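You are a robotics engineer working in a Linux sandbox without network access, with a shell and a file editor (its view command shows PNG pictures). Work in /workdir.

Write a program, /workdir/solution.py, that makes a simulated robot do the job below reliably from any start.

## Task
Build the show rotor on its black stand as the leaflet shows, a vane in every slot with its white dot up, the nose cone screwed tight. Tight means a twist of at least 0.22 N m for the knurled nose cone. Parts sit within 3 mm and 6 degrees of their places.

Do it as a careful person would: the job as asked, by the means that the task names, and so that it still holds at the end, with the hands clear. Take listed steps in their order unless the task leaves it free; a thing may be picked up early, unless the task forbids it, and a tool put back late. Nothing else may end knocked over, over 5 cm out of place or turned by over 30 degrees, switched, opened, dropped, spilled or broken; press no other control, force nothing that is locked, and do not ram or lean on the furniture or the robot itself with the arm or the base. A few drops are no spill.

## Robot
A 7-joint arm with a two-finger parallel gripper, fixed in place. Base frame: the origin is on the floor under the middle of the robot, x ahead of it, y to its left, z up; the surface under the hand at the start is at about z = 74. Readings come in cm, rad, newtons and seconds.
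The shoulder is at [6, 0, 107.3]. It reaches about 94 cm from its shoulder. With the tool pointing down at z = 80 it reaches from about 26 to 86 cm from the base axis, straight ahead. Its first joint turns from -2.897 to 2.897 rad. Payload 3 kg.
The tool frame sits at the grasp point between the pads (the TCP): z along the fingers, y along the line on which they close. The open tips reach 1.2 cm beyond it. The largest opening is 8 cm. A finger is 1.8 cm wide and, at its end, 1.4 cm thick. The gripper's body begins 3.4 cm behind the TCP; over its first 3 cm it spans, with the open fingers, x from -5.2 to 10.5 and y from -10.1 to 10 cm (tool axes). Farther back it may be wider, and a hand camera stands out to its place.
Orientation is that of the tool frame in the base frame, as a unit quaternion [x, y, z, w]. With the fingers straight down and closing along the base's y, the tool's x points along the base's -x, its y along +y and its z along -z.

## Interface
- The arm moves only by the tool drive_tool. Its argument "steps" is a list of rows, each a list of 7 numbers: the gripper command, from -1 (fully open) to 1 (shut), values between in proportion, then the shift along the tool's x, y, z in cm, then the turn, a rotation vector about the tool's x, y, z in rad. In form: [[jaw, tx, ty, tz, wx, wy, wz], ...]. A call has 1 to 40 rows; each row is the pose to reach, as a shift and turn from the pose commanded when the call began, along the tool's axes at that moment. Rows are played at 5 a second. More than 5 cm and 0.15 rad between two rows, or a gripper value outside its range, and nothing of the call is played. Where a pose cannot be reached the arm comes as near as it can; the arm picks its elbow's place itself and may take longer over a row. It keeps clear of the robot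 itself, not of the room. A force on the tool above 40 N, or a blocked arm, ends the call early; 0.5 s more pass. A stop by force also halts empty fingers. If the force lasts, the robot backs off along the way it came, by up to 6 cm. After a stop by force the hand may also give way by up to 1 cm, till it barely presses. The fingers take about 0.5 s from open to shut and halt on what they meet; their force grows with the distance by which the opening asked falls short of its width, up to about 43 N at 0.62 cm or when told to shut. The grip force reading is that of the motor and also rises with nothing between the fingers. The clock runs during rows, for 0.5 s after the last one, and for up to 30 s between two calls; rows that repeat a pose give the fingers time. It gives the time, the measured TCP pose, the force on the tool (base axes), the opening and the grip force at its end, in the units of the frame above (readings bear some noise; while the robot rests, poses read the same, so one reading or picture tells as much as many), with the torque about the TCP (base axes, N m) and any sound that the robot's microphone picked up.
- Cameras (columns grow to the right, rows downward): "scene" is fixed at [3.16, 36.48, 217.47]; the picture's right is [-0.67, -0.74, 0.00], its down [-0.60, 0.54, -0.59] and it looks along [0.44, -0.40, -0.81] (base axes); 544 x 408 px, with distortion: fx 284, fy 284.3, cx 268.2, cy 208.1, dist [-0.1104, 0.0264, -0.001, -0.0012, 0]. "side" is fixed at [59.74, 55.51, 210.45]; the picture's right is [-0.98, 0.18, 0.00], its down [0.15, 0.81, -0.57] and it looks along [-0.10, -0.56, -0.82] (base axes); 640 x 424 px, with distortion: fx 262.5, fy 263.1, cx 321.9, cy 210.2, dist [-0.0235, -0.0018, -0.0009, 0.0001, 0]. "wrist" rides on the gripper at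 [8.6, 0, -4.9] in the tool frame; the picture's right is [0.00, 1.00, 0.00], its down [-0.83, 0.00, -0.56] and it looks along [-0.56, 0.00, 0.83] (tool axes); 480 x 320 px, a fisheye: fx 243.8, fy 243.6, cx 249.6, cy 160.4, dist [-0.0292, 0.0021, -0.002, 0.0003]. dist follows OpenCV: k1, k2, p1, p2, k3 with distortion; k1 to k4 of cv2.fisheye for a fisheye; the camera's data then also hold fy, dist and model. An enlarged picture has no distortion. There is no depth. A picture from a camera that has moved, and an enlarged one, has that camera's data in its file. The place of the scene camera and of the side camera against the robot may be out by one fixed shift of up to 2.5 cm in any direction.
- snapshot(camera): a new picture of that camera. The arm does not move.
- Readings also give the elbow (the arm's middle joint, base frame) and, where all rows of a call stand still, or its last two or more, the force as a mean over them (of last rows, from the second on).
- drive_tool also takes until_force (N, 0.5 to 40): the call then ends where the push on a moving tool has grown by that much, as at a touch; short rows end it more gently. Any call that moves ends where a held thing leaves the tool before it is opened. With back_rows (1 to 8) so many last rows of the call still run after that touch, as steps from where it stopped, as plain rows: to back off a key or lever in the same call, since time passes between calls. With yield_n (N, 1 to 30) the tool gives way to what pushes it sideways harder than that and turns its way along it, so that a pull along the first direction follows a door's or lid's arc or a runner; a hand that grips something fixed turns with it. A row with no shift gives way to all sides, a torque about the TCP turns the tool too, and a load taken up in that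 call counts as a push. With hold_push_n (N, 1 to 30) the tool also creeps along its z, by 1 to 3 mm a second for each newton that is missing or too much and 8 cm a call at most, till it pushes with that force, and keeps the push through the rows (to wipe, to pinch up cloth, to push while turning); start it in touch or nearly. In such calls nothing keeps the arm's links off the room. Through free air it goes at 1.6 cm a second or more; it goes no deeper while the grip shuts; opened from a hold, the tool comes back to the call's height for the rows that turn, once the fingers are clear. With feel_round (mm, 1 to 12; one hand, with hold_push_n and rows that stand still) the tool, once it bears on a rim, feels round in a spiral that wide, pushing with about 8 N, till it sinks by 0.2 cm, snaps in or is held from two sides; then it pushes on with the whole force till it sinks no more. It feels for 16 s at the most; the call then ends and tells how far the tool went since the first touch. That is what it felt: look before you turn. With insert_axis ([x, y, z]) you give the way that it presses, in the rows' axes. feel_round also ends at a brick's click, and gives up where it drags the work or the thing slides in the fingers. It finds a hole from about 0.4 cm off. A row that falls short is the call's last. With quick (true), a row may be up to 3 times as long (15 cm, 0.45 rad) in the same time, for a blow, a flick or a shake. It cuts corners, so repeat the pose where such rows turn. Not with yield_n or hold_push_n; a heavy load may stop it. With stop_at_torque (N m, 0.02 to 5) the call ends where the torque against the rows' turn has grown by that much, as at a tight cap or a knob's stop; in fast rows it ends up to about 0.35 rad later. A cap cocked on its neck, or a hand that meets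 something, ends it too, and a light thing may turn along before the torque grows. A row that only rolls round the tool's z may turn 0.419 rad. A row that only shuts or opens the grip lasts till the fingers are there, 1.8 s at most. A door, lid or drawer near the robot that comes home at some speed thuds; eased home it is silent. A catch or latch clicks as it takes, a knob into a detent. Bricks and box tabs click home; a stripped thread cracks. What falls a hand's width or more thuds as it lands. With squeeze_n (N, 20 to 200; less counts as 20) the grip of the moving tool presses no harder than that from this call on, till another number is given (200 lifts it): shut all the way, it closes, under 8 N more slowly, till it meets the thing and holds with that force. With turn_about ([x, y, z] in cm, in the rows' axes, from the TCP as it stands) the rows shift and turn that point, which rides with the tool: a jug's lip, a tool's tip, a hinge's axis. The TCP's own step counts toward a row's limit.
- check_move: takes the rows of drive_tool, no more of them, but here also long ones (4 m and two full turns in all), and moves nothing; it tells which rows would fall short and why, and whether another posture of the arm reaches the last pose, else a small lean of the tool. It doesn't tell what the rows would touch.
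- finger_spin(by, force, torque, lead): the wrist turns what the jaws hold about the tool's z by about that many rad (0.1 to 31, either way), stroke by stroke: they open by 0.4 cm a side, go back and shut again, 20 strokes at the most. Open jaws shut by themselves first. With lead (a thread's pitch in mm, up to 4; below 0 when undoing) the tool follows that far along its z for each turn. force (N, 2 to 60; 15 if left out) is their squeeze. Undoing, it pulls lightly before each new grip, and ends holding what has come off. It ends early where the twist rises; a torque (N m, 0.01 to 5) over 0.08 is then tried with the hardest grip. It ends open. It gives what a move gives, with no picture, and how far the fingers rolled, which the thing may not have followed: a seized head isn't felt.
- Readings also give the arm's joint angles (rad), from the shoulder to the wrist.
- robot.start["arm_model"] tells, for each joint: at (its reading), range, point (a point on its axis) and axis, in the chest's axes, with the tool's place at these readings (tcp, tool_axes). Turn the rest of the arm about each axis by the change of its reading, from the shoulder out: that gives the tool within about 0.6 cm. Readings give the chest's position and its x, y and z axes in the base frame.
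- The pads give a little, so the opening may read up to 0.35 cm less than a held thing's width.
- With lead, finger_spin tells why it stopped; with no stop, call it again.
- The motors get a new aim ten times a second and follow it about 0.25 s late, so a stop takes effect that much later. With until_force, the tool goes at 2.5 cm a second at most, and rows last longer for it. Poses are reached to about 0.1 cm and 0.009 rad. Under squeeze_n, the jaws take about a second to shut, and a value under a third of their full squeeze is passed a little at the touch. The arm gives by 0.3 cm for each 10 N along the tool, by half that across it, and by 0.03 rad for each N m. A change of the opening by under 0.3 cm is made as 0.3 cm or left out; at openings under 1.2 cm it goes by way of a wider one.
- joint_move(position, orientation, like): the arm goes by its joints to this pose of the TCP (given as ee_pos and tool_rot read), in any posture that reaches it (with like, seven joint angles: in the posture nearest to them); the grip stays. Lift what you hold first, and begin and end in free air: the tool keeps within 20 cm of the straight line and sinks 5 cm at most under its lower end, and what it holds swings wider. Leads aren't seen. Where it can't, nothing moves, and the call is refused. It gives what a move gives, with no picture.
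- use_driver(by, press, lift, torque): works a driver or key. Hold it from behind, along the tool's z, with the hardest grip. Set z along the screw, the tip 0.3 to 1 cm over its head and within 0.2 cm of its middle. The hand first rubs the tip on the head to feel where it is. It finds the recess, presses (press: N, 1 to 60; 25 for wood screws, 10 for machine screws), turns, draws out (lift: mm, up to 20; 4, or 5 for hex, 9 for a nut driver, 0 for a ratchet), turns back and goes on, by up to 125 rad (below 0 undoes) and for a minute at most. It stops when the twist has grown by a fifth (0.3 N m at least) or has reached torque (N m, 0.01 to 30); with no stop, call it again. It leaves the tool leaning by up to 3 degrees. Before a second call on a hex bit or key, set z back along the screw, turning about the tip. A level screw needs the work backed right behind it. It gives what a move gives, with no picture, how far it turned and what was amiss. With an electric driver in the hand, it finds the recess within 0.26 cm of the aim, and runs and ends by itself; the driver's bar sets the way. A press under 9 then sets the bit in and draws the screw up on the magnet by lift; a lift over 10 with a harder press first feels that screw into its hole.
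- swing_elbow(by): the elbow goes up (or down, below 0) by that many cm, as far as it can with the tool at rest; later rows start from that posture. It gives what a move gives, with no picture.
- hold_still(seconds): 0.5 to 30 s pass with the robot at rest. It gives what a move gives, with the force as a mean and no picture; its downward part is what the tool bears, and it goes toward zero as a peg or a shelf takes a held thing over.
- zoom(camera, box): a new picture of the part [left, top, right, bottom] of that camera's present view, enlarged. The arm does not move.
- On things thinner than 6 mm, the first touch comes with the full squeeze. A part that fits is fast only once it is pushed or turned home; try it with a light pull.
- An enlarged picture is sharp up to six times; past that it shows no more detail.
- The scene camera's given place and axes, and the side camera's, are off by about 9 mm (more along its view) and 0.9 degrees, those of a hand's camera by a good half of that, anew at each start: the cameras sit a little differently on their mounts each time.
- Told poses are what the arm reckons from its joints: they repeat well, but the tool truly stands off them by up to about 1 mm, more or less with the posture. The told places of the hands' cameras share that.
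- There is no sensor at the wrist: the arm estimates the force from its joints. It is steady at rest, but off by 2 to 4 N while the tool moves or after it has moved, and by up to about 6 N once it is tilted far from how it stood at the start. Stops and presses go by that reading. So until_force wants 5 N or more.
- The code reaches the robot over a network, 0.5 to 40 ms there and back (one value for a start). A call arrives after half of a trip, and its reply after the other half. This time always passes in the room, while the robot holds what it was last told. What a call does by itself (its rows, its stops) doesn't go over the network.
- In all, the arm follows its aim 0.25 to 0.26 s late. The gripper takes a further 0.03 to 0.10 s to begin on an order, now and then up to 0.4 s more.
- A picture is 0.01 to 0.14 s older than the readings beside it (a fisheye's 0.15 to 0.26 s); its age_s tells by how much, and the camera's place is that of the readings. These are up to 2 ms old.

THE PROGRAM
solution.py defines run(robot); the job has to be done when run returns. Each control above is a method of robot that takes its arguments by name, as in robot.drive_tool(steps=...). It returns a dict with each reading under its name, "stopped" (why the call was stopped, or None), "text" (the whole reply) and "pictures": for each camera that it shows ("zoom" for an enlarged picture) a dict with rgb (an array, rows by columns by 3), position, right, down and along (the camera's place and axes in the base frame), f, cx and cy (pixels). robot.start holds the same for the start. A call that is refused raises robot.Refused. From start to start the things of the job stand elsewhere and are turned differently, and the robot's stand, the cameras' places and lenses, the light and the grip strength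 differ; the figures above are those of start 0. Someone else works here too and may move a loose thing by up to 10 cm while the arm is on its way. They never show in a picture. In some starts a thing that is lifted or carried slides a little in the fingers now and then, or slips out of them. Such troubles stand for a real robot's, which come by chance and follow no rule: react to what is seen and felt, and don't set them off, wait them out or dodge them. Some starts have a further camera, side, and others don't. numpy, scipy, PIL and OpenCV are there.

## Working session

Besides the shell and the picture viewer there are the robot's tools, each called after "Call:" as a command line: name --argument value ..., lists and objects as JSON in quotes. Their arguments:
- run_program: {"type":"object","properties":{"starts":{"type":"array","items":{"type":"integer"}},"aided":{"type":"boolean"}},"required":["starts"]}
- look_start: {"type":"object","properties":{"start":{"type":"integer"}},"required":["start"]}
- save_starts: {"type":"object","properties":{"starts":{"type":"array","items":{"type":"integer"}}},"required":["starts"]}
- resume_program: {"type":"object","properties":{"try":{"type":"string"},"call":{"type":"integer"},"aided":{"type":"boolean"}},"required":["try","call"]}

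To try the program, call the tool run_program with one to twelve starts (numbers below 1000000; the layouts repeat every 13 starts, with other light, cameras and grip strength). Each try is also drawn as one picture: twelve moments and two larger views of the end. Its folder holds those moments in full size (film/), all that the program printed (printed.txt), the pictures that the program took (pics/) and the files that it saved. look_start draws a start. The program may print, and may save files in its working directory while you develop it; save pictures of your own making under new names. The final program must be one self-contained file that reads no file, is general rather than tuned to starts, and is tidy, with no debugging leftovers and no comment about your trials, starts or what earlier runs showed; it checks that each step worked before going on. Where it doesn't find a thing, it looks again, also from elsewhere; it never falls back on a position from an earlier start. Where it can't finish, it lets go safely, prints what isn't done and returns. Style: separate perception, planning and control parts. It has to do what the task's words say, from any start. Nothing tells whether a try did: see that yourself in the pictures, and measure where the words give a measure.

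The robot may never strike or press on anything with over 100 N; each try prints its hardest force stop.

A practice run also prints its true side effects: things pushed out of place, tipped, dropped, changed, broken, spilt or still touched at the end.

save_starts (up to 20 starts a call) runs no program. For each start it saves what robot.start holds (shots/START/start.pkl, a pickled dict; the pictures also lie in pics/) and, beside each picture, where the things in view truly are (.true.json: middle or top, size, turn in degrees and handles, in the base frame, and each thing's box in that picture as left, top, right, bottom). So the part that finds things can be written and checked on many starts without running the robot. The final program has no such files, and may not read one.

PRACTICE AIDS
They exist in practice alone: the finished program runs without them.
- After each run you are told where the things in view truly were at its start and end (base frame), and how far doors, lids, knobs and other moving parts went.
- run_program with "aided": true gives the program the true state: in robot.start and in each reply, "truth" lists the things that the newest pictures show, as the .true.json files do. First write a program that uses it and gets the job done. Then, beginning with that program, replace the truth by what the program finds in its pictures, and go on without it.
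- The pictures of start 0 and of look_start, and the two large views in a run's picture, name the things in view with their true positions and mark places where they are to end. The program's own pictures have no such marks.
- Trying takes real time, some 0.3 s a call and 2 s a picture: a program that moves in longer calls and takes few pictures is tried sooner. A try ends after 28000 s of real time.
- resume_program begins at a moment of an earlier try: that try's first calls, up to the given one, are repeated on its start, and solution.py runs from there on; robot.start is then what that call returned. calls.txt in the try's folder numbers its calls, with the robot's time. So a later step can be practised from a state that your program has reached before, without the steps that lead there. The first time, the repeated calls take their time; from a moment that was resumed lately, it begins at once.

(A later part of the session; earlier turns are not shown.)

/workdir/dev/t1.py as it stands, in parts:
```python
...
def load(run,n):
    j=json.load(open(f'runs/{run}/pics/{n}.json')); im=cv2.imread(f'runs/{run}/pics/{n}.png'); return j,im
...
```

```bash
cd /workdir && cat src/p1_geometry.py src/p5_control.py dev/kin.py
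```

```text
"""Builds the show rotor: disc onto the stand, ten vanes into the disc, locking plate, nose cone.

Lengths are in cm, angles in rad, poses are 4 x 4 matrices in the base frame. The parts of this file:
geometry, part models, perception (hand camera only), planning, control, and the job itself.
"""
from dataclasses import dataclass, field

import cv2
import numpy as np
from scipy import ndimage
from scipy.optimize import least_squares
from scipy.spatial.transform import Rotation

# ======================================================================================================
# Geometry
# ======================================================================================================

X, Y, Z = np.eye(3)


def unit(v):
    v = np.asarray(v, float)
    return v / np.maximum(np.linalg.norm(v, axis=-1, keepdims=True), 1e-12)


def rotation(vector):
    return Rotation.from_rotvec(vector).as_matrix()


def pose(turn=np.eye(3), place=(0, 0, 0)):
    turn, place = np.asarray(turn, float), np.asarray(place, float)
    result = np.zeros(np.broadcast_shapes(turn.shape[:-2], place.shape[:-1]) + (4, 4))
    result[..., :3, :3], result[..., :3, 3], result[..., 3, 3] = turn, place, 1
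    return result


def shift(vector):
    return pose(place=vector)


def spin(axis, angle):
    return pose(rotation(np.multiply.outer(angle, axis)))


def inverse(transform):
    return np.linalg.inv(transform)


def moved(transform, points):
    """Points (n, 3) under one transform, or under each of a batch."""
    return np.asarray(points, float) @ np.swapaxes(transform[..., :3, :3], -1, -2) + transform[..., None, :3, 3]


def point_of(transform, point):
    return moved(transform, [point])[..., 0, :]


def from_twist(twist):
    return pose(rotation(twist[3:]), twist[:3])


def difference(goal, now):
    """Shift and rotation vector, along the base axes, that take one pose to another."""
    turn = Rotation.from_matrix(goal[..., :3, :3] @ np.swapaxes(now[..., :3, :3], -1, -2)).as_rotvec()
    return np.concatenate([goal[..., :3, 3] - now[..., :3, 3], turn], axis=-1)


def nudged(transform, twist):
    """The pose shifted, and turned about its own origin, along the base axes."""
    return pose(rotation(twist[..., 3:]) @ transform[:3, :3], transform[:3, 3] + twist[..., :3])


def apart(a, b):
    """Distance and angle between two poses."""
    gap = difference(a, b)
    return np.linalg.norm(gap[..., :3], axis=-1), np.linalg.norm(gap[..., 3:], axis=-1)


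def between(a, b, fractions):
    return nudged(a, np.outer(fractions, difference(b, a)))


def heading(vector):
    return np.arctan2(vector[..., 1], vector[..., 0])


def level(angle):
    """The horizontal unit vector at this heading."""
    return np.stack([np.cos(angle), np.sin(angle), np.zeros_like(angle)], axis=-1)


def upright(place, yaw=0.0):
    return shift(place) @ spin(Z, yaw)


def lean_of(transform):
    """Angle between a pose's z axis and the vertical."""
    return np.arccos(np.clip(transform[..., 2, 2], -1, 1))


def fingers_down(yaw, pitch=0.0):
    """Tool pose at the origin with the hand camera on the side `yaw`; a positive pitch raises the camera."""
    return spin(Z, yaw) @ spin(X, np.pi) @ spin(Y, pitch)


def spread(*axes):
    """All combinations of the given values, one flat array for each."""
    return [a.ravel() for a in np.meshgrid(*axes, indexing="ij")]


# ======================================================================================================
# Control
# ======================================================================================================

OPEN = 8.0


class Arm:
    """The robot's calls in terms of poses. `tool` is the pose as read, `aim` the pose as commanded."""

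    def __init__(self, robot):
        self.robot = robot
        self.jaw = -1.0
        self._read(robot.start)
        self.aim = self.tool

    def _read(self, reply):
        self.reply = reply
        self.tool = pose(Rotation.from_quat(reply["tool_rot"]).as_matrix(), reply["ee_pos"])
        self.joints = np.array(reply["joint angles"])
        self.width = reply["width"]
        self.force = np.array(reply["force"])

    def _settle(self, goal):
        """Whether the last call ended at its goal; if not, the aim is taken from the readings."""
        distance, angle = apart(goal, self.tool)
        arrived = not self.reply["stopped"] and distance < 0.35 and angle < 0.03
        self.aim = goal if arrived else self.tool
        return arrived

    def _rows(self, goals, step):
        rows, last = [], np.zeros(6)
        for goal in goals:
            twist = difference(inverse(self.aim) @ goal, np.eye(4))
            change = twist - last
            count = int(max(np.linalg.norm(change[:3]) / step, np.linalg.norm(change[3:]) / min(0.14, step / 8))) + 1
            rows += [[self.jaw, *(last + change * k / count).tolist()] for k in range(1, count + 1)]
            last = twist
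        return rows

    def line(self, *goals, step=4.0, **options):
        """Goes straight through the poses, by at most `step` a row, and rests at the last."""
        rows = self._rows(goals, step)
        while len(rows) > 38:
            step *= 1.2
            rows = self._rows(goals, step)
        self._read(self.robot.drive_tool(steps=rows + rows[-1:], **options))
        return self._settle(goals[-1])

    def can_follow(self, *goals):
        steps = [[self.jaw, *difference(inverse(self.aim) @ goal, np.eye(4)).tolist()] for goal in goals]
        return "would fall short" not in self.robot.check_move(steps=steps)

    def swing(self, goal, joints):
        """Goes by the joints to a pose, in the posture nearest to the given one."""
        try:
            self._read(self.robot.joint_move(position=goal[:3, 3].tolist(), like=joints.tolist(),
                                             orientation=Rotation.from_matrix(goal[:3, :3]).as_quat().tolist()))
        except self.robot.Refused:
            return False
        return self._settle(goal)

    def jaws(self, width, **options):
        self.jaw = float(np.clip(1 - 2 * width / OPEN, -1, 1))
        self._read(self.robot.drive_tool(steps=[[self.jaw, 0, 0, 0, 0, 0, 0]] * 3, **options))

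    def enlarge(self, box):
        return self.robot.zoom(camera="wrist", box=box)["pictures"]["zoom"]


class Kinematics:
    """The arm's geometry from the start readings; every method works on batches of postures."""

    def __init__(self, start):
        model = start["arm_model"]
        chest = pose(np.array(start["chest axes"]).T, start["chest position"])
        self.zero = np.array(model["at"])
        self.low, self.high = np.array(model["range"]).T
        self.points = moved(chest, model["point"])
        self.axes = unit(np.array(model["axis"]) @ chest[:3, :3].T)
        self.tool = chest @ pose(np.array(model["tool_axes"]).T, model["tcp"])
        self.shoulder = self.points[0]

    def forward(self, q):
        """Tool poses, and the points and axes of the joints."""
        total = np.tile(np.eye(4), (len(q), 1, 1))
        points, axes = np.empty((2, len(q), 7, 3))
        for j in range(7):
            points[:, j] = total[:, :3, :3] @ self.points[j] + total[:, :3, 3]
            axes[:, j] = total[:, :3, :3] @ self.axes[j]
            turn = rotation(np.outer(q[:, j] - self.zero[j], self.axes[j]))
            total = total @ pose(turn, self.points[j] - turn @ self.points[j])
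        return total @ self.tool, points, axes

    def solve(self, goals, q, rounds=40, margin=0.06):
        """Postures for tool poses, starting from q, and which of them reach their pose."""
        q = np.array(np.broadcast_to(q, (len(goals), 7)))
        low, high = self.low + margin, self.high - margin
        low[3] = STRETCHED_ELBOW
        for _ in range(rounds + 1):
            q = np.clip(q, low, high)
            tool, points, axes = self.forward(q)
            turn = Rotation.from_matrix(goals[:, :3, :3] @ tool[:, :3, :3].transpose(0, 2, 1)).as_rotvec()
            error = np.hstack([(goals[:, :3, 3] - tool[:, :3, 3]) / 30, turn])
            reached = np.abs(error).max(axis=1) < 1e-3
            if reached.all():
                break
            jacobian = np.concatenate([np.cross(axes, tool[:, None, :3, 3] - points) / 30, axes], axis=2)
            free = np.ones_like(q)
            for _ in range(2):
                used = jacobian * free[..., None]
                gram = used.transpose(0, 2, 1) @ used + 1e-3 * np.eye(6)
                step = (used @ np.linalg.solve(gram, error[..., None]))[..., 0]
                free = free * ~(((q <= low) & (step < 0)) | ((q >= high) & (step > 0)))
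            step /= np.maximum(1, np.abs(step).max(axis=1, keepdims=True) / 0.4)
            q = q + step * ~reached[:, None]
        return q, reached
```

```bash
cd /workdir && cat dev/meas.py dev/tail_survey.py dev/t7.py
```

```text
"""offline shape measurement: edge based bundle adjustment with shape parameters"""
import pickle, numpy as np, cv2
from scipy.spatial.transform import Rotation as Rot
from scipy.optimize import least_squares
def unit(v): return v/np.maximum(np.linalg.norm(v,axis=-1,keepdims=True),1e-12)
def camR(w):
    R=np.column_stack([w['right'],w['down'],w['along']]); u,s,vt=np.linalg.svd(R); return u@vt
def ring(xy,z): return np.column_stack([xy,np.full(len(xy),z)])
def circle(r,n=48,c=(0,0)):
    a=np.arange(n)*2*np.pi/n; return np.column_stack([c[0]+r*np.cos(a),c[1]+r*np.sin(a)])
def lathe(prof,n=48,c=(0,0)): return np.array([ring(circle(r,n,c),z) for r,z in prof])
def mirror(h): h=np.array(h,float); return np.vstack([h*[1,-1],h[::-1]])
def inset(xy,d):
    e=unit(np.roll(xy,-1,0)-xy); n=np.column_stack([-e[:,1],e[:,0]]); m=n+np.roll(n,1,0)
    return xy+d*m/(1+np.sum(n*np.roll(n,1,0),1))[:,None]
def dd(r,h,n=12):
    a0=np.arcsin(h/r); a=np.linspace(-a0,a0,n); p=np.column_stack([r*np.cos(a),r*np.sin(a)]); return np.vstack([p,-p])
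def build(lofts):
    E=[];NA=[];NB=[];T=[];TN=[];TW=[]
    for rings,caps in lofts:
        a=rings[:-1];b=np.roll(a,-1,1);d=rings[1:];c=np.roll(d,-1,1)
        n=unit(np.cross(c-a,d-b))
        for t in ((a,b,c),(a,c,d)):
            T.append(np.stack(t,2).reshape(-1,3,3));TN.append(n.reshape(-1,3));TW.append(np.ones(n.size//3))
        ends=[]
        for r,sg,on in ((rings[0],-1,caps[0]),(rings[-1],1,caps[1])):
            m=r.mean(0); cr=np.cross(r-m,np.roll(r,-1,0)-m); nn=unit(cr.sum(0)); ends.append(np.tile(nn*sg,(1,len(r),1)))
            if on:
                T.append(np.stack([np.tile(m,(len(r),1)),r,np.roll(r,-1,0)],1));TN.append(ends[-1][0]);TW.append(np.sign(cr@nn))
        E.append(np.stack([a,d],2).reshape(-1,2,3));NA.append(n.reshape(-1,3));NB.append(np.roll(n,1,1).reshape(-1,3))
        nn=np.concatenate([ends[0] if caps[0] else -n[:1],n,ends[1] if caps[1] else -n[-1:]])
        E.append(np.stack([rings,np.roll(rings,-1,1)],2).reshape(-1,2,3));NA.append(nn[:-1].reshape(-1,3));NB.append(nn[1:].reshape(-1,3))
    return [np.concatenate(x) for x in (E,NA,NB,T,TN,TW)]
def hidden(P,eye,T,TN,TW,eps=0.03):
    f=np.einsum('ij,ij->i',eye-T[:,0],TN)>0; T=T[f]-eye; W=TW[f]
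    D=P-eye; L=np.linalg.norm(D,axis=1); D=D/L[:,None]
    c0,c1,c2=np.cross(T[:,1],T[:,2]),np.cross(T[:,2],T[:,0]),np.cross(T[:,0],T[:,1])
    det=np.einsum('ij,ij->i',T[:,0],c0); sg=np.sign(det)
    u,v,w=D@(c0*sg[:,None]).T,D@(c1*sg[:,None]).T,D@(c2*sg[:,None]).T
    hit=(u>0)&(v>0)&(w>0)&(np.abs(det)<(L[:,None]-eps)*(u+v+w))
    return hit@W>0.5
def samples(mesh,eye,gap=0.12,crease=0.85):
    E,NA,NB,T,TN,TW=mesh; v=eye-E.mean(1)
    fa,fb=np.einsum('ij,ij->i',v,NA)>0,np.einsum('ij,ij->i',v,NB)>0
    use=np.where((fa!=fb)|((fa|fb)&(np.einsum('ij,ij->i',NA,NB)<crease)))[0]
    ln=np.linalg.norm(E[use,1]-E[use,0],axis=1); k=np.maximum(1,np.round(ln/gap)).astype(int)
    idx=np.repeat(use,k); fr=np.concatenate([(np.arange(j)+.5)/j for j in k])
    P=E[idx,0]+fr[:,None]*(E[idx,1]-E[idx,0]); ok=~hidden(P,eye,T,TN,TW)
    return idx[ok],fr[ok],(fa!=fb)[idx[ok]]
def proj(w,R,p,P):
    q=(P-p)@R; return np.column_stack([w['cx']+w['f']*q[:,0]/q[:,2],w['cy']+w['f']*q[:,1]/q[:,2]])
def search(img,uv,n,sig,g0=3):
    reach=int(np.ceil(2.5*sig))+2; s=np.arange(-reach,reach+1.); t=n[:,::-1]*[1,-1]
    pr=0
    for k in (-1.5,0,1.5):
        xy=(uv[:,None]+s[None,:,None]*n[:,None]+k*t[:,None]).astype('f4'); pr=pr+cv2.remap(img,xy[...,0],xy[...,1],cv2.INTER_LINEAR,borderMode=cv2.BORDER_REPLICATE)/3
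    g=np.linalg.norm(pr[:,2:]-pr[:,:-2],axis=2)/2; s=s[2:-2]; l,m,r=g[:,:-2],g[:,1:-1],g[:,2:]
    sc=np.where((m>=l)&(m>r),m**2/(m**2+g0**2)*np.exp(-s**2/(2*sig**2)),0); j=sc.argmax(1); i=np.arange(len(j))
    off=s[j]+0.5*(l[i,j]-r[i,j])/np.minimum(l[i,j]-2*m[i,j]+r[i,j],-1e-6)*(sc[i,j]>0)
    return off,sc[i,j]
def ba(views,shape,par,free,poses,cal,sigs=(6,4,3,2,1.5,1.2),freecal=False,jit=0.012,draw=None,crop=None,gap=0.12):
    """views: (pic, pose index)"""
    imgs=[cv2.GaussianBlur(w['rgb'].astype('f4'),(0,0),0.7) for w,_ in views]
    nv=len(views); npz=len(poses)
    x=np.r_[[par[k] for k in free],np.ravel(poses),cal,np.zeros(3*nv)]; nf=len(free); x0=x.copy()
    cache={}
    def mesh(x):
        k=tuple(x[:nf])
        if k not in cache:
            if len(cache)>200: cache.clear()
            cache[k]=build(shape({**par,**dict(zip(free,x[:nf]))}))
        return cache[k]
    Rs=[camR(w) for w,_ in views]
    def cam(x,i):
        w,k=views[i]; c=x[nf+6*npz:nf+6*npz+6]; po=x[nf+6*k:nf+6*k+6]; j=x[nf+6*npz+6+3*i:][:3]
        p=w['position']+Rs[i]@c[:3]+j; R=Rs[i]@Rot.from_rotvec(c[3:]).as_matrix(); Ro=Rot.from_euler('xyz',po[3:]).as_matrix()
        return Ro.T@R,Ro.T@(p-po[:3])
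    for sig in sigs:
        M=mesh(x); C=[]
        for i,(w,k) in enumerate(views):
            R,p=cam(x,i); idx,fr,sil=samples(M,p,gap); E=M[0]; P=E[idx,0]+fr[:,None]*(E[idx,1]-E[idx,0])
            uv=proj(w,R,p,P); t=unit(proj(w,R,p,P+0.01*unit(E[idx,1]-E[idx,0]))-uv); n=t[:,::-1]*[1,-1]
            ok=(uv>3).all(1)&(uv<476).all(1); idx,fr,uv,n=idx[ok],fr[ok],uv[ok],n[ok]
            off,wt=search(imgs[i],uv,n,sig); C.append((idx,fr,n,np.sum(uv*n,1)+off,np.sqrt(wt),uv,off))
        def res(x):
            E=mesh(x)[0]; r=[]
            for i,(idx,fr,n,d,wt,_,_) in enumerate(C):
                R,p=cam(x,i); r.append(wt*(np.sum(proj(views[i][0],R,p,E[idx,0]+fr[:,None]*(E[idx,1]-E[idx,0]))*n,1)-d))
            r.append(x[nf+6*npz+6:]/jit*2); r.append((x-x0)[:nf]*5); r.append((x-x0)[nf+6*npz:nf+6*npz+6]*(1 if freecal else 1e5))
            return np.concatenate(r)
        for it in range(2):
            r=res(x); J=np.column_stack([(res(x+1e-5*e)-r)/1e-5 for e in np.eye(len(x))]); x=x-np.linalg.solve(J.T@J+1e-3*np.eye(len(x)),J.T@r)
        print('sig',sig,'rms %.3f'%r.std(),'support %.2f'%np.mean(np.concatenate([c[4]**2 for c in C])))
    print({k:round(float(v),3) for k,v in zip(free,x[:nf])}); print('poses',np.round(x[nf:nf+6*npz].reshape(-1,6)*[1,1,1,57.3,57.3,57.3],3)); print('cal',np.round(x[nf+6*npz:][:6],4), 'jit',np.round(x[nf+6*npz+6:].std(),4))
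    if draw:
        out=[]
        for i in draw:
            o=views[i][0]['rgb'][...,::-1].copy(); o=cv2.resize(o,None,fx=2,fy=2,interpolation=cv2.INTER_CUBIC)
            for (u,v),wt in zip(C[i][5],C[i][4]): cv2.circle(o,(int((u*2+.5)*8),int((v*2+.5)*8)),8,(0,255,0) if wt>0.75 else (0,0,255),-1,cv2.LINE_AA,3)
            out.append(cv2.resize(o,(640,640),interpolation=cv2.INTER_AREA))
        cv2.imwrite('/workdir/v.png',np.vstack([np.hstack(out[i:i+3]) for i in range(0,len(out),3)]))
    return {**par,**dict(zip(free,x[:nf]))},x[nf:nf+6*npz].reshape(-1,6),x[nf+6*npz:][:6]
def rotz(xy,a): return xy@np.array([[np.cos(a),np.sin(a)],[-np.sin(a),np.cos(a)]])
def disc(p):
    R=p['R']; a0=np.arcsin(p['neck']/R); a=np.linspace(a0,np.pi/5-a0,7)
    s=np.vstack([[[p['rk'],-p['neck']],[p['ri'],-p['wi']],[p['ri'],p['wi']],[p['rk'],p['neck']]],np.column_stack([R*np.cos(a),R*np.sin(a)])])
    out=np.vstack([rotz(s,k*np.pi/5) for k in range(10)])
    body=np.array([ring(out,p['fl']),ring(out,p['h']-p['cz']),ring(inset(out,p['c']),p['h'])])
    floor=lathe([(R,0),(R,p['fl'])])
    bore=dd(p['br'],p['bh'],24); ang=np.linspace(-np.pi/2,np.pi/2,25)[:-1]+np.pi/48; cir=np.column_stack([np.cos(ang),np.sin(ang)]); cir=np.vstack([cir,-cir])
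    hub=np.array([ring(cir*p['hr'],p['h']),ring(cir*p['hr'],p['H']-p['hc']),ring(cir*(p['hr']-p['hc']),p['H']),ring(dd(p['br']+p['bc'],p['bh']+p['bc'],24),p['H']),ring(bore,p['H']-p['bc']),ring(bore,p['h'])])
    return [(body,(0,1)),(floor,(0,1)),(hub,(0,0))]
def vane(p):
    L=p['rl']
    root=mirror([(0,p['w0']),(p['xk'],p['wn']),(L,p['wn'])]); plat=mirror([(L,p['pw']),(L+p['pt'],p['pw'])])
    r=np.array([ring(inset(root,p['bc']),0),ring(root,p['bz']),ring(root,p['H'])])
    pl=np.array([ring(plat,p['pz0']),ring(plat,p['pz1'])])
    secs=[]
    u=(1-np.cos(np.linspace(0,np.pi,9)))/2
    for s in np.linspace(0,1,9):
        ch=p['c0']+(p['c1']-p['c0'])*s; th=p['t0']+(p['t1']-p['t0'])*s; tw=p['a0']+(p['a1']-p['a0'])*s+p['a2']*4*s*(1-s)
        half=th*(p['edge']+(1-p['edge'])*2*np.sqrt(u*(1-u))*(1+p['skew']*(1-2*u)))/2; cam=(p['m0']+(p['m1']-p['m0'])*s)*4*u*(1-u)
        zz=np.r_[u,u[::-1]]*ch-ch/2; yy=np.r_[cam+half,(cam-half)[::-1]]
        y=yy*np.cos(tw)-zz*np.sin(tw)+p['y0']+p['y1']*s; z=yy*np.sin(tw)+zz*np.cos(tw)+p['z0']+p['z1']*s
        secs.append(np.column_stack([np.full(len(y),L+p['pt']+s*(p['len']-L-p['pt'])),y,z]))
    dot=lathe([(p['dr'],p['H']),(p['dr'],p['H']+0.005)],20,(p['dx'],0))
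    return [(r,(1,1)),(pl,(1,1)),(np.array(secs),(0,1)),(dot,(0,1))]
def stand(p):
    body=lathe([(p['R'],0),(p['R'],p['h']-p['c']),(p['R']-p['c'],p['h']),(p['pr'],p['h']),(p['pr'],p['f0']),(p['fr'],p['f0']),(p['fr'],p['f1']-p['fc']),(p['fr']-p['fc'],p['f1'])],64)
    sh=np.array([ring(dd(p['sr'],p['sh']),p['f1']),ring(dd(p['sr'],p['sh']),p['s1']-p['sz']),ring(dd(p['sr']-p['sc'],p['sh']-p['sc']),p['s1'])])
    st=lathe([(p['tr'],p['s1']),(p['tr'],p['t1']-p['tc']),(p['tr']-p['tc'],p['t1'])],24)
    out=[(body,(0,1)),(sh,(0,1)),(st,(0,1))]
    for k in range(4):
        a=np.pi/4+k*np.pi/2+p['ba']; out.append((lathe([(p['bs'],p['h']),(p['bs'],p['h']+p['bh'])],16,(p['br']*np.cos(a),p['br']*np.sin(a))),(0,1)))
    return out
def plate(p):
    return [(lathe([(p['R'],0),(p['R'],p['h']-p['c']),(p['R']-p['c'],p['h']),(p['hr'],p['h']),(p['hr'],p['H']-p['hc']),(p['hr']-p['hc'],p['H']),(p['br']+p['bc'],p['H']),(p['br'],p['H']-p['bc'])],64),(0,0))]
def vane2(p):
    L=p['rl']
    root=mirror([(0,p['w0']),(p['xk'],p['wn']),(L,p['wn'])]); plat=mirror([(L,p['pw']),(L+p['pt'],p['pw'])])
    r=np.array([ring(root,0),ring(root,p['H'])])
    pl=np.array([ring(plat,0),ring(plat,p['H'])])
    secs=[]
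    u=np.array([0.0,0.1,0.25,0.4,0.55,0.7,0.82,0.91,0.97,0.997]); v=1-u
    naca=5*(0.2969*np.sqrt(v)-0.126*v-0.3516*v**2+0.2843*v**3-0.1015*v**4)
    for s in np.linspace(0,1,9):
        ch=p['c0']+(p['c1']-p['c0'])*s; th=p['t0']+(p['t1']-p['t0'])*s; tw=p['a0']+(p['a1']-p['a0'])*s+p['a2']*4*s*(1-s)
        half=th*naca+p['edge']; cam=(p['m0']+(p['m1']-p['m0'])*s)*4*u*(1-u)*(1+p['skew']*(2*u-1))
        zz=np.r_[u,u[::-1]]*ch-ch/2; yy=np.r_[cam+half,(cam-half)[::-1]]+p['y0']
        y=yy*np.cos(tw)-zz*np.sin(tw)+p['y1']*s; z=yy*np.sin(tw)+zz*np.cos(tw)+p['z0']+p['z1']*s
        secs.append(np.column_stack([np.full(len(y),L+p['pt']+s*(p['len']-L-p['pt'])),y,z]))
    dot=lathe([(p['dr'],p['H']),(p['dr'],p['H']+0.005)],20,(p['dx'],0))
    return [(r,(1,1)),(pl,(1,1)),(np.array(secs),(0,1)),(dot,(0,1))]
import pickle
STRETCHED_ELBOW=0.55
def run(robot):
    a=Arm(robot); K=Kinematics(robot.start); log=[]; truth={}
    def shot(tag,box):
        o=robot.zoom(camera='wrist',box=box); log.append(dict(tag=tag,pic=o['pictures']['zoom'],tool=a.tool,width=a.width))
        for t in o.get('truth',[]): truth[(t['name'],tuple(t['centre']))]=t
    def go(T):
        b=heading(T[:3,3]-K.shoulder); q7=(heading(T[:3,0])-b)%(2*np.pi)-np.pi
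        q,ok=K.solve(T[None],[b,0,0,1.8,0,1.2,q7],100); r=a.swing(T,q[0]); a.line(T); print(ok,r,a.joints)
    V=np.array([t['centre'] for t in robot.start['truth'] if t['name']=='rotor vane']); b=heading(np.median(V,0)-K.shoulder)
    b0=heading(a.tool[:3,3]-K.shoulder)
    go(shift(K.shoulder*[1,1,0]+level(b0)*45+Z*120)@fingers_down(b0+np.pi,0.2)); shot('first',[70,0,430,215])
    for side in (-30,0,30):
        go(shift(K.shoulder*[1,1,0]+level(b)*44+level(b+np.pi/2)*side+Z*120)@fingers_down(b+np.pi,0.1))
        shot('s',[50,0,265,215]); shot('s',[235,0,450,215])
    pickle.dump(dict(log=log,truth=list(truth.values()),start={k:v for k,v in robot.start.items()}),open('log.pkl','wb'))
import pickle,numpy as np,cv2,sys
def ortho(w,z,x0=15,x1=105,y0=-65,y1=90,s=0.25):
    X,Y=np.meshgrid(np.arange(x1,x0,-s),np.arange(y1,y0,-s),indexing='ij'); P=np.stack([X,Y,np.full_like(X,z)],-1)-w['position']
    d=P@w['along']; u=w['cx']+w['f']*(P@w['right'])/d; v=w['cy']+w['f']*(P@w['down'])/d
    return cv2.remap(w['rgb'][...,::-1].copy(),u.astype('f4'),v.astype('f4'),cv2.INTER_LINEAR)
out=[]
for s in (4,9,10):
    D=pickle.load(open(f'runs/007_start{s}/log.pkl','rb')); L=[l['pic'] for l in D['log']]
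    print([ (round(l['f']),l['cx'],l['cy']) for l in L[:3]], [(t['name'][:12],t['centre'],t['size'],t['yaw']) for t in D['truth'] if t['name'] in('show rotor leaflet','vane holder')])
    row=[]
    for k in (1,3,5):
        a,b=ortho(L[k],74),ortho(L[k+1],74); row.append(np.where(a.max(2,keepdims=True)>0,a,b))
    out.append(np.hstack(row))
cv2.imwrite('v.png',np.vstack(out))
for s in range(1,13):
    D=pickle.load(open(f'runs/007_start{s}/log.pkl','rb')); print(s,[(t['name'][:6],t['centre'],t['yaw']) for t in D['truth'] if t['name'] in('show rotor leaflet','vane holder')])
```

View /workdir/v.png

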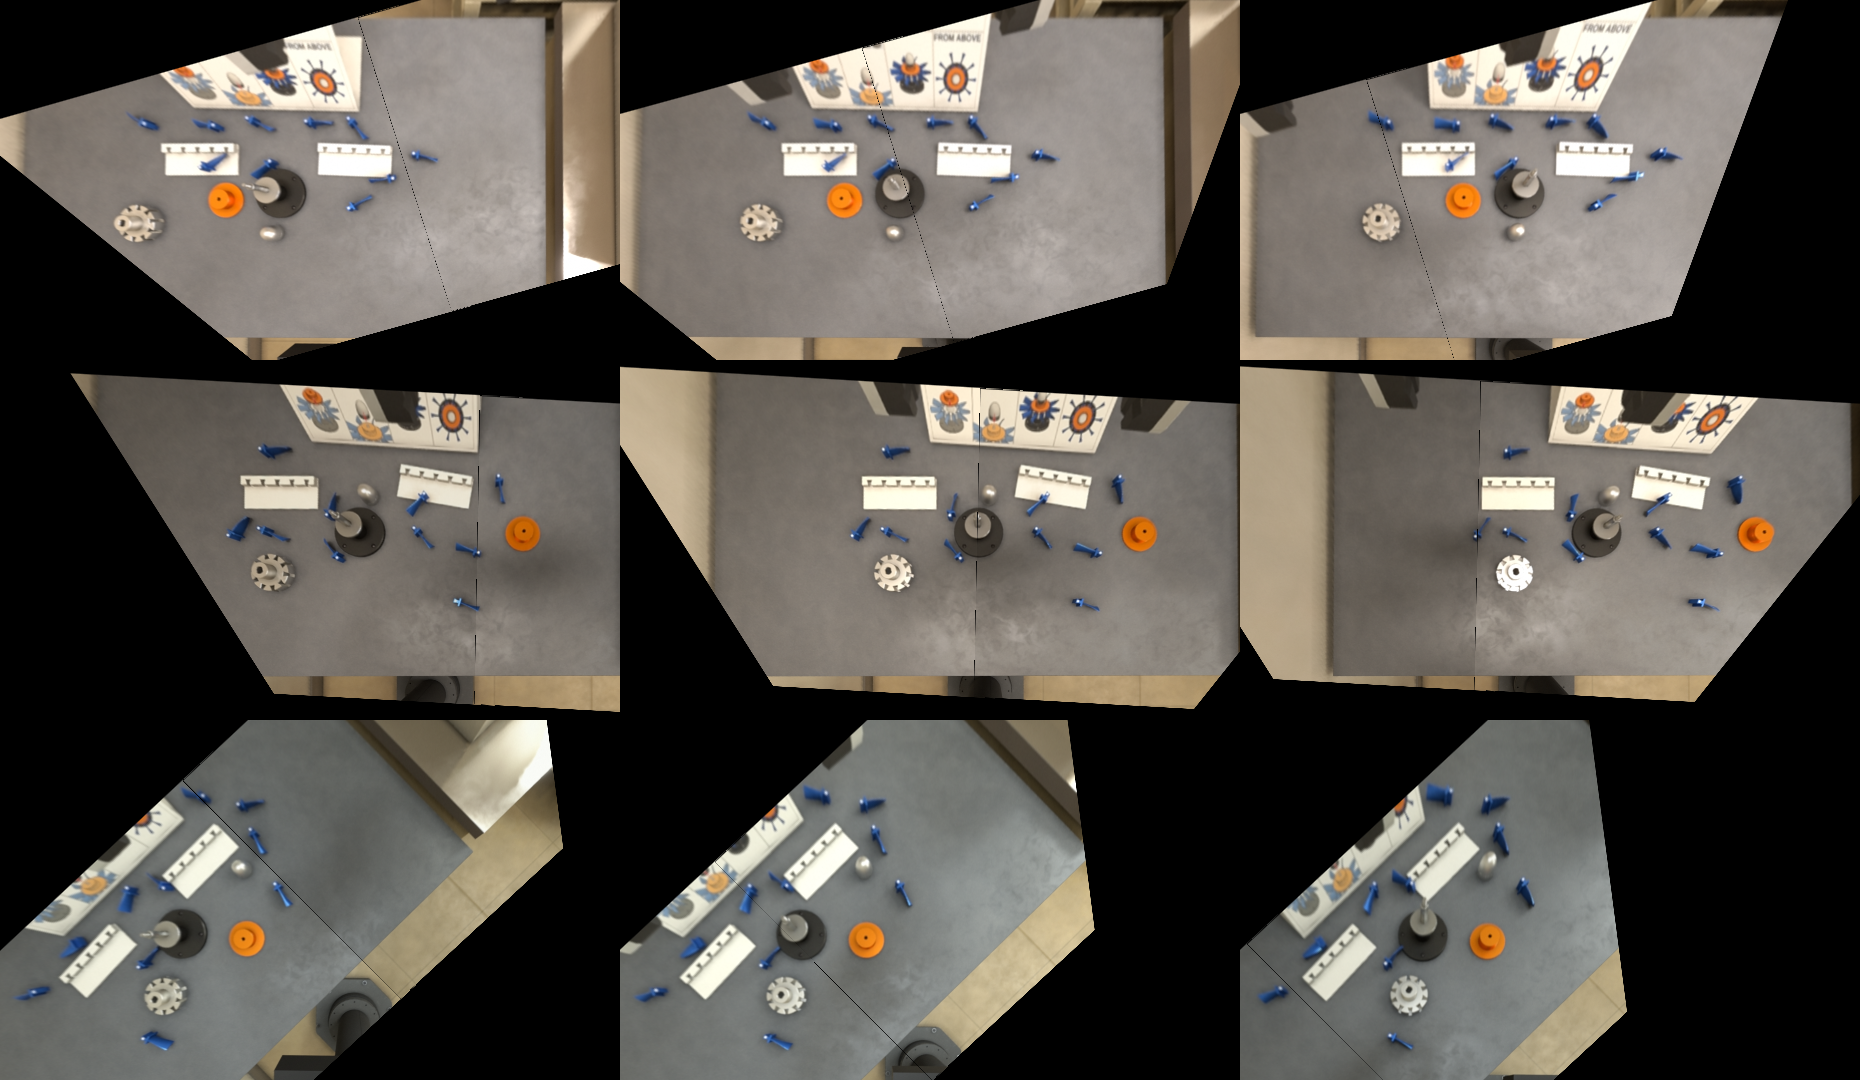

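View /workdir/start0/pics/000_scene.png

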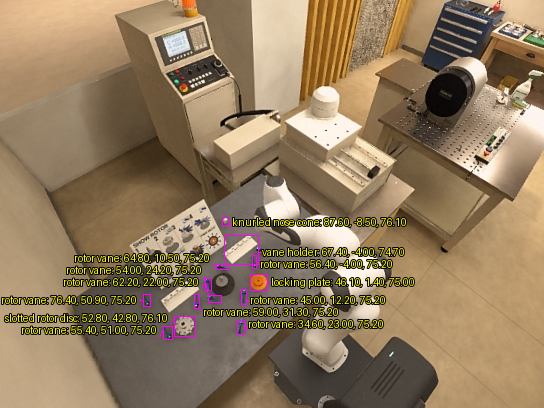

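```bash
cd /workdir && python3 -c "
import pickle,json,glob
print(pickle.load(open('dev/vanepar.pkl','rb')))
for s in range(13):
    D=pickle.load(open(f'shots/{s}/start.pkl','rb'))
    T={}
    for f in glob.glob(f'shots/{s}/pics/*.true.json')+glob.glob(f'shots/{s}/*.true.json'):
        J=json.load(open(f))
        J=J if isinstance(J,list) else J.get('things',J)
        for t in J: T[(t['name'],tuple(t.get('centre',t.get('top',[]))))]=t
    if s==0: print(list(T.values())[:2])
    print(s,D['ee_pos'],[(t['name'][:7],t.get('centre'),t.get('yaw')) for t in T.values() if 'vane' not in t['name'] or 'holder' in t['name']])
"
```

```text
{'rl': np.float64(1.2410691464923636), 'w0': np.float64(0.551973451069644), 'xk': np.float64(0.7350409398242712), 'wn': np.float64(0.3257654347166541), 'pw': np.float64(0.9832268401517681), 'pt': np.float64(0.36722051380669707), 'bc': np.float64(0.051181312537988556), 'bz': np.float64(0.05200478847454774), 'H': 2.4, 'pz0': np.float64(0.00607294738810845), 'pz1': np.float64(2.3841213851586414), 'c0': np.float64(2.1959640235698816), 'c1': np.float64(2.3284639024616673), 't0': np.float64(0.21965581022917227), 't1': np.float64(0.0973253038430866), 'a0': np.float64(-0.02859400937292004), 'a1': np.float64(0.6642296880226053), 'a2': np.float64(-0.10723808190284422), 'edge': 0.2, 'skew': np.float64(-1.6826502125438458), 'm0': np.float64(0.2657100015357245), 'm1': np.float64(0.2533066853237311), 'y0': np.float64(-0.12568567320159843), 'y1': np.float64(0.04255752435949246), 'z0': np.float64(1.1793616358548964), 'z1': np.float64(-0.030068018177699954), 'len': np.float64(6.414728994429764), 'dr': np.float64(0.28045369794542485), 'dx': np.float64(0.40669162312840396)}
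[{'name': 'slotted rotor disc', 'centre': [52.8, 42.8, 76.1], 'size': [8.9, 8.9, 4.3], 'yaw': 79.0, 'tilt': 0, 'foot_top_z': [74.0, 78.3], 'box': [174, 316, 195, 336]}, {'name': 'locking plate', 'centre': [46.1, 1.4, 75.0], 'size': [8.6, 8.6, 2.1], 'yaw': 176.0, 'tilt': 0, 'foot_top_z': [74.0, 76.1], 'box': [250, 274, 267, 290]}]
0 [52.56, -14.28, 107.41] [('slotted', [52.8, 42.8, 76.1], 79.0), ('locking', [46.1, 1.4, 75.0], 176.0), ('knurled', [87.6, -8.5, 76.1], 46.0), ('vane ho', [67.4, -4.0, 74.7], -90.0)]
1 [44.31, 22.79, 105.61] [('slotted', [24.7, 50.1, 76.1], -26.0), ('locking', [45.9, 32.2, 75.0], -12.0), ('knurled', [52.1, 19.5, 76.1], -31.0), ('vane ho', [69.3, 33.9, 74.7], -76.0)]
2 [40.6, -2.2, 110.28] [('slotted', [49.9, 44.6, 76.1], 106.0), ('locking', [43.3, 10.9, 75.0], -177.0), ('knurled', [46.7, -14.8, 76.1], -124.0)]
3 [19.69, 38.8, 110.66] [('slotted', [41.6, 30.1, 76.1], 66.0), ('locking', [48.0, -3.4, 75.0], 35.0), ('knurled', [69.5, -22.5, 76.1], 17.0)]
4 [53.4, -3.04, 106.53] [('slotted', [49.8, 55.3, 76.1], 172.0), ('locking', [55.8, 35.1, 75.0], -88.0), ('knurled', [47.5, 22.1, 76.1], -129.0), ('vane ho', [65.9, 2.4, 74.7], -92.0)]
5 [42.92, -0.46, 102.98] [('slotted', [35.7, 22.9, 76.1], -97.0), ('locking', [48.1, -1.0, 75.0], 118.0), ('knurled', [46.1, -11.6, 76.1], -172.0), ('vane ho', [67.4, -4.0, 74.7], -90.0)]
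6 [44.35, -11.33, 105.77] [('slotted', [53.2, 42.8, 76.1], -134.0), ('locking', [46.6, 7.5, 75.0], -115.0), ('knurled', [41.8, -13.0, 76.1], -11.0), ('vane ho', [67.4, -4.0, 74.7], -90.0)]
7 [32.47, -36.06, 109.12] [('slotted', [55.6, -6.3, 76.1], -94.0), ('locking', [63.6, -59.1, 75.0], 3.0), ('knurled', [48.4, -52.3, 76.1], 145.0)]
8 [40.12, -27.31, 104.88] [('slotted', [79.8, 7.5, 76.1], 90.0), ('locking', [50.5, -7.0, 75.0], 100.0), ('knurled', [70.3, -16.1, 76.1], -143.0)]
9 [39.54, 28.12, 104.9] [('slotted', [52.0, 22.0, 76.1], 12.0), ('locking', [62.3, -40.2, 75.0], 69.0), ('knurled', [71.4, -1.6, 76.1], -68.0)]
10 [2.12, 41.39, 106.57] [('slotted', [35.3, 48.1, 76.1], 148.0), ('locking', [49.5, 28.7, 75.0], -25.0), ('knurled', [66.7, 29.4, 76.1], -99.0)]
11 [41.46, 16.87, 111.86] [('slotted', [52.7, 44.3, 76.1], 176.0), ('locking', [43.3, 8.3, 75.0], 13.0), ('knurled', [46.4, -9.6, 76.1], -166.0)]
12 [44.78, -5.55, 110.32] [('slotted', [55.2, 54.1, 76.1], 148.0), ('locking', [45.4, 0.6, 75.0], 23.0), ('knurled', [80.9, -1.8, 76.1], 86.0)]
```

```bash
cd /workdir && cat dev/base.py | sed -n 1,200p | cut -c1-260; cat dev/t5.py dev/t6.py | cut -c1-420; cat start0/pics/000_wrist.json; python3 -c "
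import pickle
D=pickle.load(open('shots/0/start.pkl','rb')); print(D.keys()); print({k:v for k,v in D['pictures']['wrist'].items() if k!='rgb'}); print(D['ee_pos'],D['tool_rot'])
D=pickle.load(open('runs/007_start4/log.pkl','rb'));print({k:v for k,v in D['log'][1]['pic'].items() if k!='rgb'}); print(D['start']['truth'])
"
```

```text
import numpy as np, cv2, pickle
from scipy.spatial.transform import Rotation as Rot

def down(yaw, tilt=0.0):
    """tool frame, fingers down; yaw 0 -> tool x along base -x"""
    R0 = np.array([[-1,0,0],[0,1,0],[0,0,-1.0]])
    return Rot.from_euler('z', yaw).as_matrix() @ R0 @ Rot.from_euler('y', tilt).as_matrix()

class Arm:
    def __init__(s, robot):
        s.r = robot; s.last = robot.start
        s.p = np.array(robot.start['ee_pos'], float)
        s.R = Rot.from_quat(robot.start['tool_rot']).as_matrix()
        s.jaw = -1.0
    def rows(s, p, R, jaw, step=4.5, astep=0.14):
        d = s.R.T @ (np.array(p, float) - s.p)
        w = Rot.from_matrix(s.R.T @ R).as_rotvec()
        n = max(1, int(np.ceil(max(np.linalg.norm(d)/step, np.linalg.norm(w)/astep))))
        return [[jaw, *(d*k/n), *(w*k/n)] for k in range(1, n+1)]
    def go(s, p, R=None, jaw=None, step=4.5, **kw):
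        R = s.R if R is None else R
        jaw = s.jaw if jaw is None else jaw
        rows = s.rows(p, R, jaw, step)
        rows = [[float(x) for x in r] for r in rows]
        o = s.r.drive_tool(steps=rows, **kw)
        s.last = o; s.jaw = jaw
        if o['stopped']:
            print('STOP', o['stopped'])
            s.p = np.array(o['ee_pos'], float); s.R = Rot.from_quat(o['tool_rot']).as_matrix()
        else:
            s.p = np.array(p, float); s.R = R
        return o

CAM_P = np.array([8.6,0,-4.9]); CAM_A = np.array([-0.5627,0,0.8267])
def fish_px(pic, P):
    v = np.array(P,float)-pic['position']
    q = np.array([v@pic['right'], v@pic['down'], v@pic['along']])
    r = np.hypot(q[0],q[1]); th = np.arctan2(r,q[2]); k = pic['dist']
    td = th*(1+k[0]*th**2+k[1]*th**4+k[2]*th**6+k[3]*th**8)
    return np.array([pic['cx']+pic['f']*td*q[0]/max(r,1e-9), pic['cy']+pic['fy']*td*q[1]/max(r,1e-9)])
def wrist_now(a):
    pic = dict(a.r.start['pictures']['wrist'])
    R0 = Rot.from_quat(a.r.start['tool_rot']).as_matrix(); p0 = np.array(a.r.start['ee_pos'])
    R = Rot.from_quat(a.last['tool_rot']).as_matrix(); p = np.array(a.last['ee_pos'])
    pic['position'] = p + R@R0.T@(pic['position']-p0)
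    for k in ('right','down','along'): pic[k] = R@R0.T@pic[k]
    return pic
def zoom_at(a, P, half):
    pic = wrist_now(a); u = fish_px(pic,P); d = np.linalg.norm(np.array(P)-pic['position'])
    h = max(half/d*pic['f'], 10)
    box = [int(max(0,u[0]-h)), int(max(0,u[1]-h)), int(min(480,u[0]+h)), int(min(320,u[1]+h))]
    o = a.r.zoom(camera='wrist', box=box)
    print('zoom', box, o['text'], o['pictures']['zoom']['rgb'].shape)
    return o
def look_from(a, P, dist, yaw, tilt, off=0.0):
    """put the wrist camera so that P lies on its axis (or off rad above it) at dist"""
    R = down(yaw, tilt)
    ax = Rot.from_euler('y', off).as_matrix()@CAM_A
    p = np.array(P,float) - R@(CAM_P + ax*dist)
    return a.go(p, R)

def rad_px(pic, P):
    v = np.array(P,float)-pic['position']
    x, y = v@pic['right']/(v@pic['along']), v@pic['down']/(v@pic['along'])
    k1,k2,p1,p2,k3 = pic['dist']; r2 = x*x+y*y; g = 1+k1*r2+k2*r2*r2+k3*r2**3
    return np.array([pic['cx']+pic['f']*(x*g+2*p1*x*y+p2*(r2+2*x*x)), pic['cy']+pic['fy']*(y*g+p1*(r2+2*y*y)+2*p2*x*y)])
def zoom_fixed(a, cam, P, half):
    pic = a.r.start['pictures'][cam]; u = rad_px(pic,P); d = np.linalg.norm(np.array(P)-pic['position'])
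    h = half/d*pic['f']; H,W = pic['rgb'].shape[:2]
    box = [int(max(0,u[0]-h*1.4)), int(max(0,u[1]-h)), int(min(W,u[0]+h*1.4)), int(min(H,u[1]+h))]
    o = a.r.zoom(camera=cam, box=box)
    print('zoom', cam, box, o['text'], a.last['ee_pos'], a.last['tool_rot'], a.last['width'])
    return o

import json
LOG=[]
def note(tag,o,a):
    LOG.append(dict(tag=tag,ee=a.last['ee_pos'],rot=a.last['tool_rot'],q=a.last['joint angles'],width=a.last['width'],pic=o['pictures']['zoom']))
def save(): pickle.dump(LOG,open('log.pkl','wb'))
def jgo(a,p,R):
    try:
        o=a.r.joint_move(position=[float(t) for t in p], orientation=[float(t) for t in Rot.from_matrix(R).as_quat()])
    except a.r.Refused as e:
        print('refused',e); return False
    a.last=o; a.p=np.array(p,float); a.R=R
    return True
def view(a,P,dist,yaw,tilt,roll=0,safe=100):
    R = down(yaw, tilt)@Rot.from_euler('x',roll).as_matrix()
    p = np.array(P,float) - R@(CAM_P + CAM_A*dist)
    a.go([a.p[0],a.p[1],max(safe,a.p[2])])
    if not jgo(a,[p[0],p[1],max(safe,p[2])],R): return False
    a.go(p,R); a.go(p,R)
    return True
import sys; sys.path.insert(0,'dev')
from meas import *
import meas
L=pickle.load(open('runs/005_start0/log.pkl','rb')); cal=np.load('dev/cal0.npy')
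s0=meas.samples
meas.samples=lambda m,e,g: s0(m,e,g,0.2)
V=[(l['pic'],0) for l in L if l['tag']=='vane2']+[(l['pic'],1) for l in L if l['tag']=='vane']
par=dict(rl=1.24,w0=0.55,xk=0.75,wn=0.33,pw=1.0,pt=0.37,H=2.4,c0=2.2,c1=2.33,t0=0.33,t1=0.2,a0=-0.0,a1=0.66,a2=-0.1,edge=0.02,skew=0,m0=0.22,m1=0.22,y0=-0.11,y1=0,z0=1.2,z1=0,len=6.4,dr=0.28,dx=0.407)
po=[[52.075,51.147,73.97,0,0.024,np.radians(-0.73)],[47.152,9.964,73.985,0,0.025,np.radians(133.12)]]
par,po,cal=ba(V,vane2,par,[k for k in par if k not in('H',)],po,cal,sigs=(4,3,3,2,2,1.5,1.5,1.2),gap=0.08)
meas.samples=s0
V=[(l['pic'],0) for l in L if l['tag']=='plate']
par=dict(R=4.3,h=0.5,c=0.08,hr=2.4,H=2.1,hc=0.08,br=0.45,bc=0.01)
par,po,cal=ba(V,plate,par,['h','hr','br'],[[46.02,1.5,74,0,0,0]],cal,sigs=(12,8,5,3))
par,po,cal=ba(V,plate,par,[k for k in par if k not in('H','bc')],po,cal,sigs=(3,2,1.5,1.2),draw=[0,1,3]); a=cv2.imread('v.png')
V=[(l['pic'],0) for l in L if l['tag'] in('stand','shaft')]
par=dict(R=6.5,h=0.8,c=0.1,pr=2.0,f0=5.6,fr=2.9,f1=6.0,fc=0.05,sr=0.8,sh=0.65,s1=10.2,sz=0.15,sc=0.15,tr=0.4,t1=12.5,tc=0.08,ba=0,bs=0.4,bh=0.1,br=5.3)
import __main__
def tri(tag,pts):
    A=[];b=[]
    W=[l['pic'] for l in L if l['tag']==tag]
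    for i,(u,v) in pts.items():
        w=W[i];R=camR(w);p=w['position']+R@cal[:3];R=R@Rot.from_rotvec(cal[3:]).as_matrix();d=unit(R@[(u-w['cx'])/w['f'],(v-w['cy'])/w['f'],1]);M=np.eye(3)-np.outer(d,d);A.append(M);b.append(M@p)
    return np.linalg.lstsq(np.vstack(A),np.concatenate(b),rcond=None)[0]
ims=[l['pic']['rgb'][...,::-1] for l in L if l['tag']=='stand']
cv2.imwrite('v.png',np.vstack([a,np.hstack([ims[0],ims[1],ims[3],ims[6]])]))
import sys; sys.path.insert(0,'dev')
from meas import *
L=pickle.load(open('runs/005_start0/log.pkl','rb')); cal=np.load('dev/cal0.npy')
def tri(tag,pts):
    A=[];b=[]
    W=[l['pic'] for l in L if l['tag']==tag]
    for i,(u,v) in pts.items():
        w=W[i];R=camR(w);p=w['position']+R@cal[:3];R=R@Rot.from_rotvec(cal[3:]).as_matrix();d=unit(R@[(u-w['cx'])/w['f'],(v-w['cy'])/w['f'],1]);M=np.eye(3)-np.outer(d,d);A.append(M);b.append(M@p)
    return np.linalg.lstsq(np.vstack(A),np.concatenate(b),rcond=None)[0]
top=tri('stand',{0:(296,301),1:(277,376),3:(185,369),6:(317,331)}); print(top)
print(tri('stand',{0:(253,260),1:(253,248),3:(206,240),6:(281,222)}))
print(tri('stand',{0:(151,156),1:(159,115)}), tri('stand',{0:(315,156),1:(342,117)}))
print(tri('plate',{0:(248,219),1:(260,258),3:(226,270)}))
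V=[(l['pic'],0) for l in L if l['tag'] in('stand','shaft')]
par=dict(R=6.0,h=0.8,c=0.1,pr=2.0,f0=5.0,fr=2.8,f1=5.4,fc=0.05,sr=0.8,sh=0.65,s1=9.7,sz=0.15,sc=0.15,tr=0.4,t1=top[2]-74,tc=0.08,ba=0,bs=0.45,bh=0.1,br=4.9)
f=tri('stand',{0:(253,260),1:(253,248),3:(206,240),6:(281,222)})[2]-74; par.update(f1=f,f0=f-0.4,s1=f+4.2)
par,po,cal=ba(V,stand,par,['R','fr','f1','br','s1'],[[top[0],top[1],74,0,0,np.pi/2]],cal,sigs=(10,7,5,3),jit=0.002)
par,po,cal=ba(V,stand,par,[k for k in par if k not in('h',)],po,cal,sigs=(4,3,2,2,1.5,1.2),draw=[0,2,6,1,3,7],jit=0.005)
{"position": [43.88, -14.25, 112.28], "right": [-0.0016, 1.0, -0.0], "down": [0.8267, 0.0013, 0.5627], "along": [0.5627, 0.0008, -0.8267], "f": 243.8, "cx": 249.6, "cy": 160.4, "fy": 243.6, "dist": [-0.0292, 0.0021, -0.002, 0.0003], "model": "fisheye", "age_s": 0.174}dict_keys(['stopped', 'text', 't', 'ee_pos', 'tool_rot', 'force', 'torque', 'width', 'gripper_force', 'joint angles', 'elbow', 'chest position', 'chest axes', 'pictures', 'arm_model'])
{'position': array([ 43.88, -14.25, 112.28]), 'right': array([-0.0016,  1.    , -0.    ]), 'down': array([0.8267, 0.0013, 0.5627]), 'along': array([ 5.627e-01,  8.000e-04, -8.267e-01]), 'f': 243.8, 'cx': 249.6, 'cy': 160.4, 'fy': 243.6, 'dist': array([-0.0292,  0.0021, -0.002 ,  0.0003]), 'model': 'fisheye', 'age_s': 0.174}
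[52.56, -14.28, 107.41] [-0.001, 1.0, 0.0, 0.0]
{'position': array([ 48.57, -19.36, 125.74]), 'right': array([-0.2697,  0.9629, -0.0038]), 'down': array([0.8469, 0.2391, 0.475 ]), 'along': array([ 0.4583,  0.125 , -0.88  ]), 'f': 307.2, 'cx': 456.6, 'cy': 375.7, 'age_s': 0.211}
[{'name': 'slotted rotor disc', 'centre': [49.8, 55.3, 76.1], 'size': [8.9, 8.9, 4.3], 'yaw': 172.0, 'tilt': 0, 'foot_top_z': [74.0, 78.3]}, {'name': 'locking plate', 'centre': [55.8, 35.1, 75.0], 'size': [8.6, 8.6, 2.1], 'yaw': -88.0, 'tilt': 0, 'foot_top_z': [74.0, 76.1]}, {'name': 'rotor vane', 'centre': [74.4, 39.2, 75.2], 'size': [6.4, 2.0, 2.4], 'yaw': 80.0, 'tilt': 1, 'foot_top_z': [73.9, 76.4]}, {'name': 'rotor vane', 'centre': [74.7, 25.6, 75.2], 'size': [6.4, 2.0, 2.4], 'yaw': -112.0, 'tilt': 1, 'foot_top_z': [73.9, 76.4]}, {'name': 'rotor vane', 'centre': [75.5, 55.9, 75.2], 'size': [6.4, 2.0, 2.4], 'yaw': 66.0, 'tilt': 1, 'foot_top_z': [73.9, 76.4]}, {'name': 'rotor vane', 'centre': [65.2, 36.8, 75.6], 'size': [6.4, 2.0, 2.4], 'yaw': -52.0, 'tilt': 1, 'foot_top_z': [74.3, 76.8]}, {'name': 'rotor vane', 'centre': [63.4, 24.6, 75.2], 'size': [6.4, 2.0, 2.4], 'yaw': 129.0, 'tilt': 1, 'foot_top_z': [73.9, 76.4]}, {'name': 'rotor vane', 'centre': [73.6, 1.4, 75.2], 'size': [6.4, 2.0, 2.4], 'yaw': -137.0, 'tilt': 1, 'foot_top_z': [73.9, 76.4]}, {'name': 'rotor vane', 'centre': [66.5, -15.4, 75.2], 'size': [6.4, 2.0, 2.4], 'yaw': -101.0, 'tilt': 1, 'foot_top_z': [73.9, 76.4]}, {'name': 'rotor vane', 'centre': [55.2, 0.7, 75.2], 'size': [6.4, 2.0, 2.4], 'yaw': -57.0, 'tilt': 1, 'foot_top_z': [73.9, 76.4]}, {'name': 'rotor vane', 'centre': [60.9, -4.9, 75.4], 'size': [6.4, 2.0, 2.4], 'yaw': 100.0, 'tilt': 24, 'foot_top_z': [73.6, 77.1]}, {'name': 'rotor vane', 'centre': [75.1, 10.9, 75.2], 'size':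 [6.4, 2.0, 2.4], 'yaw': -87.0, 'tilt': 1, 'foot_top_z': [73.9, 76.4]}, {'name': 'knurled nose cone', 'centre': [47.5, 22.1, 76.1], 'size': [4.0, 4.0, 4.2], 'yaw': -129.0, 'tilt': 0, 'foot_top_z': [74.0, 78.2]}, {'name': 'vane holder', 'centre': [65.9, 2.4, 74.7], 'size': [18.4, 7.8, 1.4], 'yaw': -92.0, 'tilt': 0, 'foot_top_z': [74.0, 75.4]}]
```

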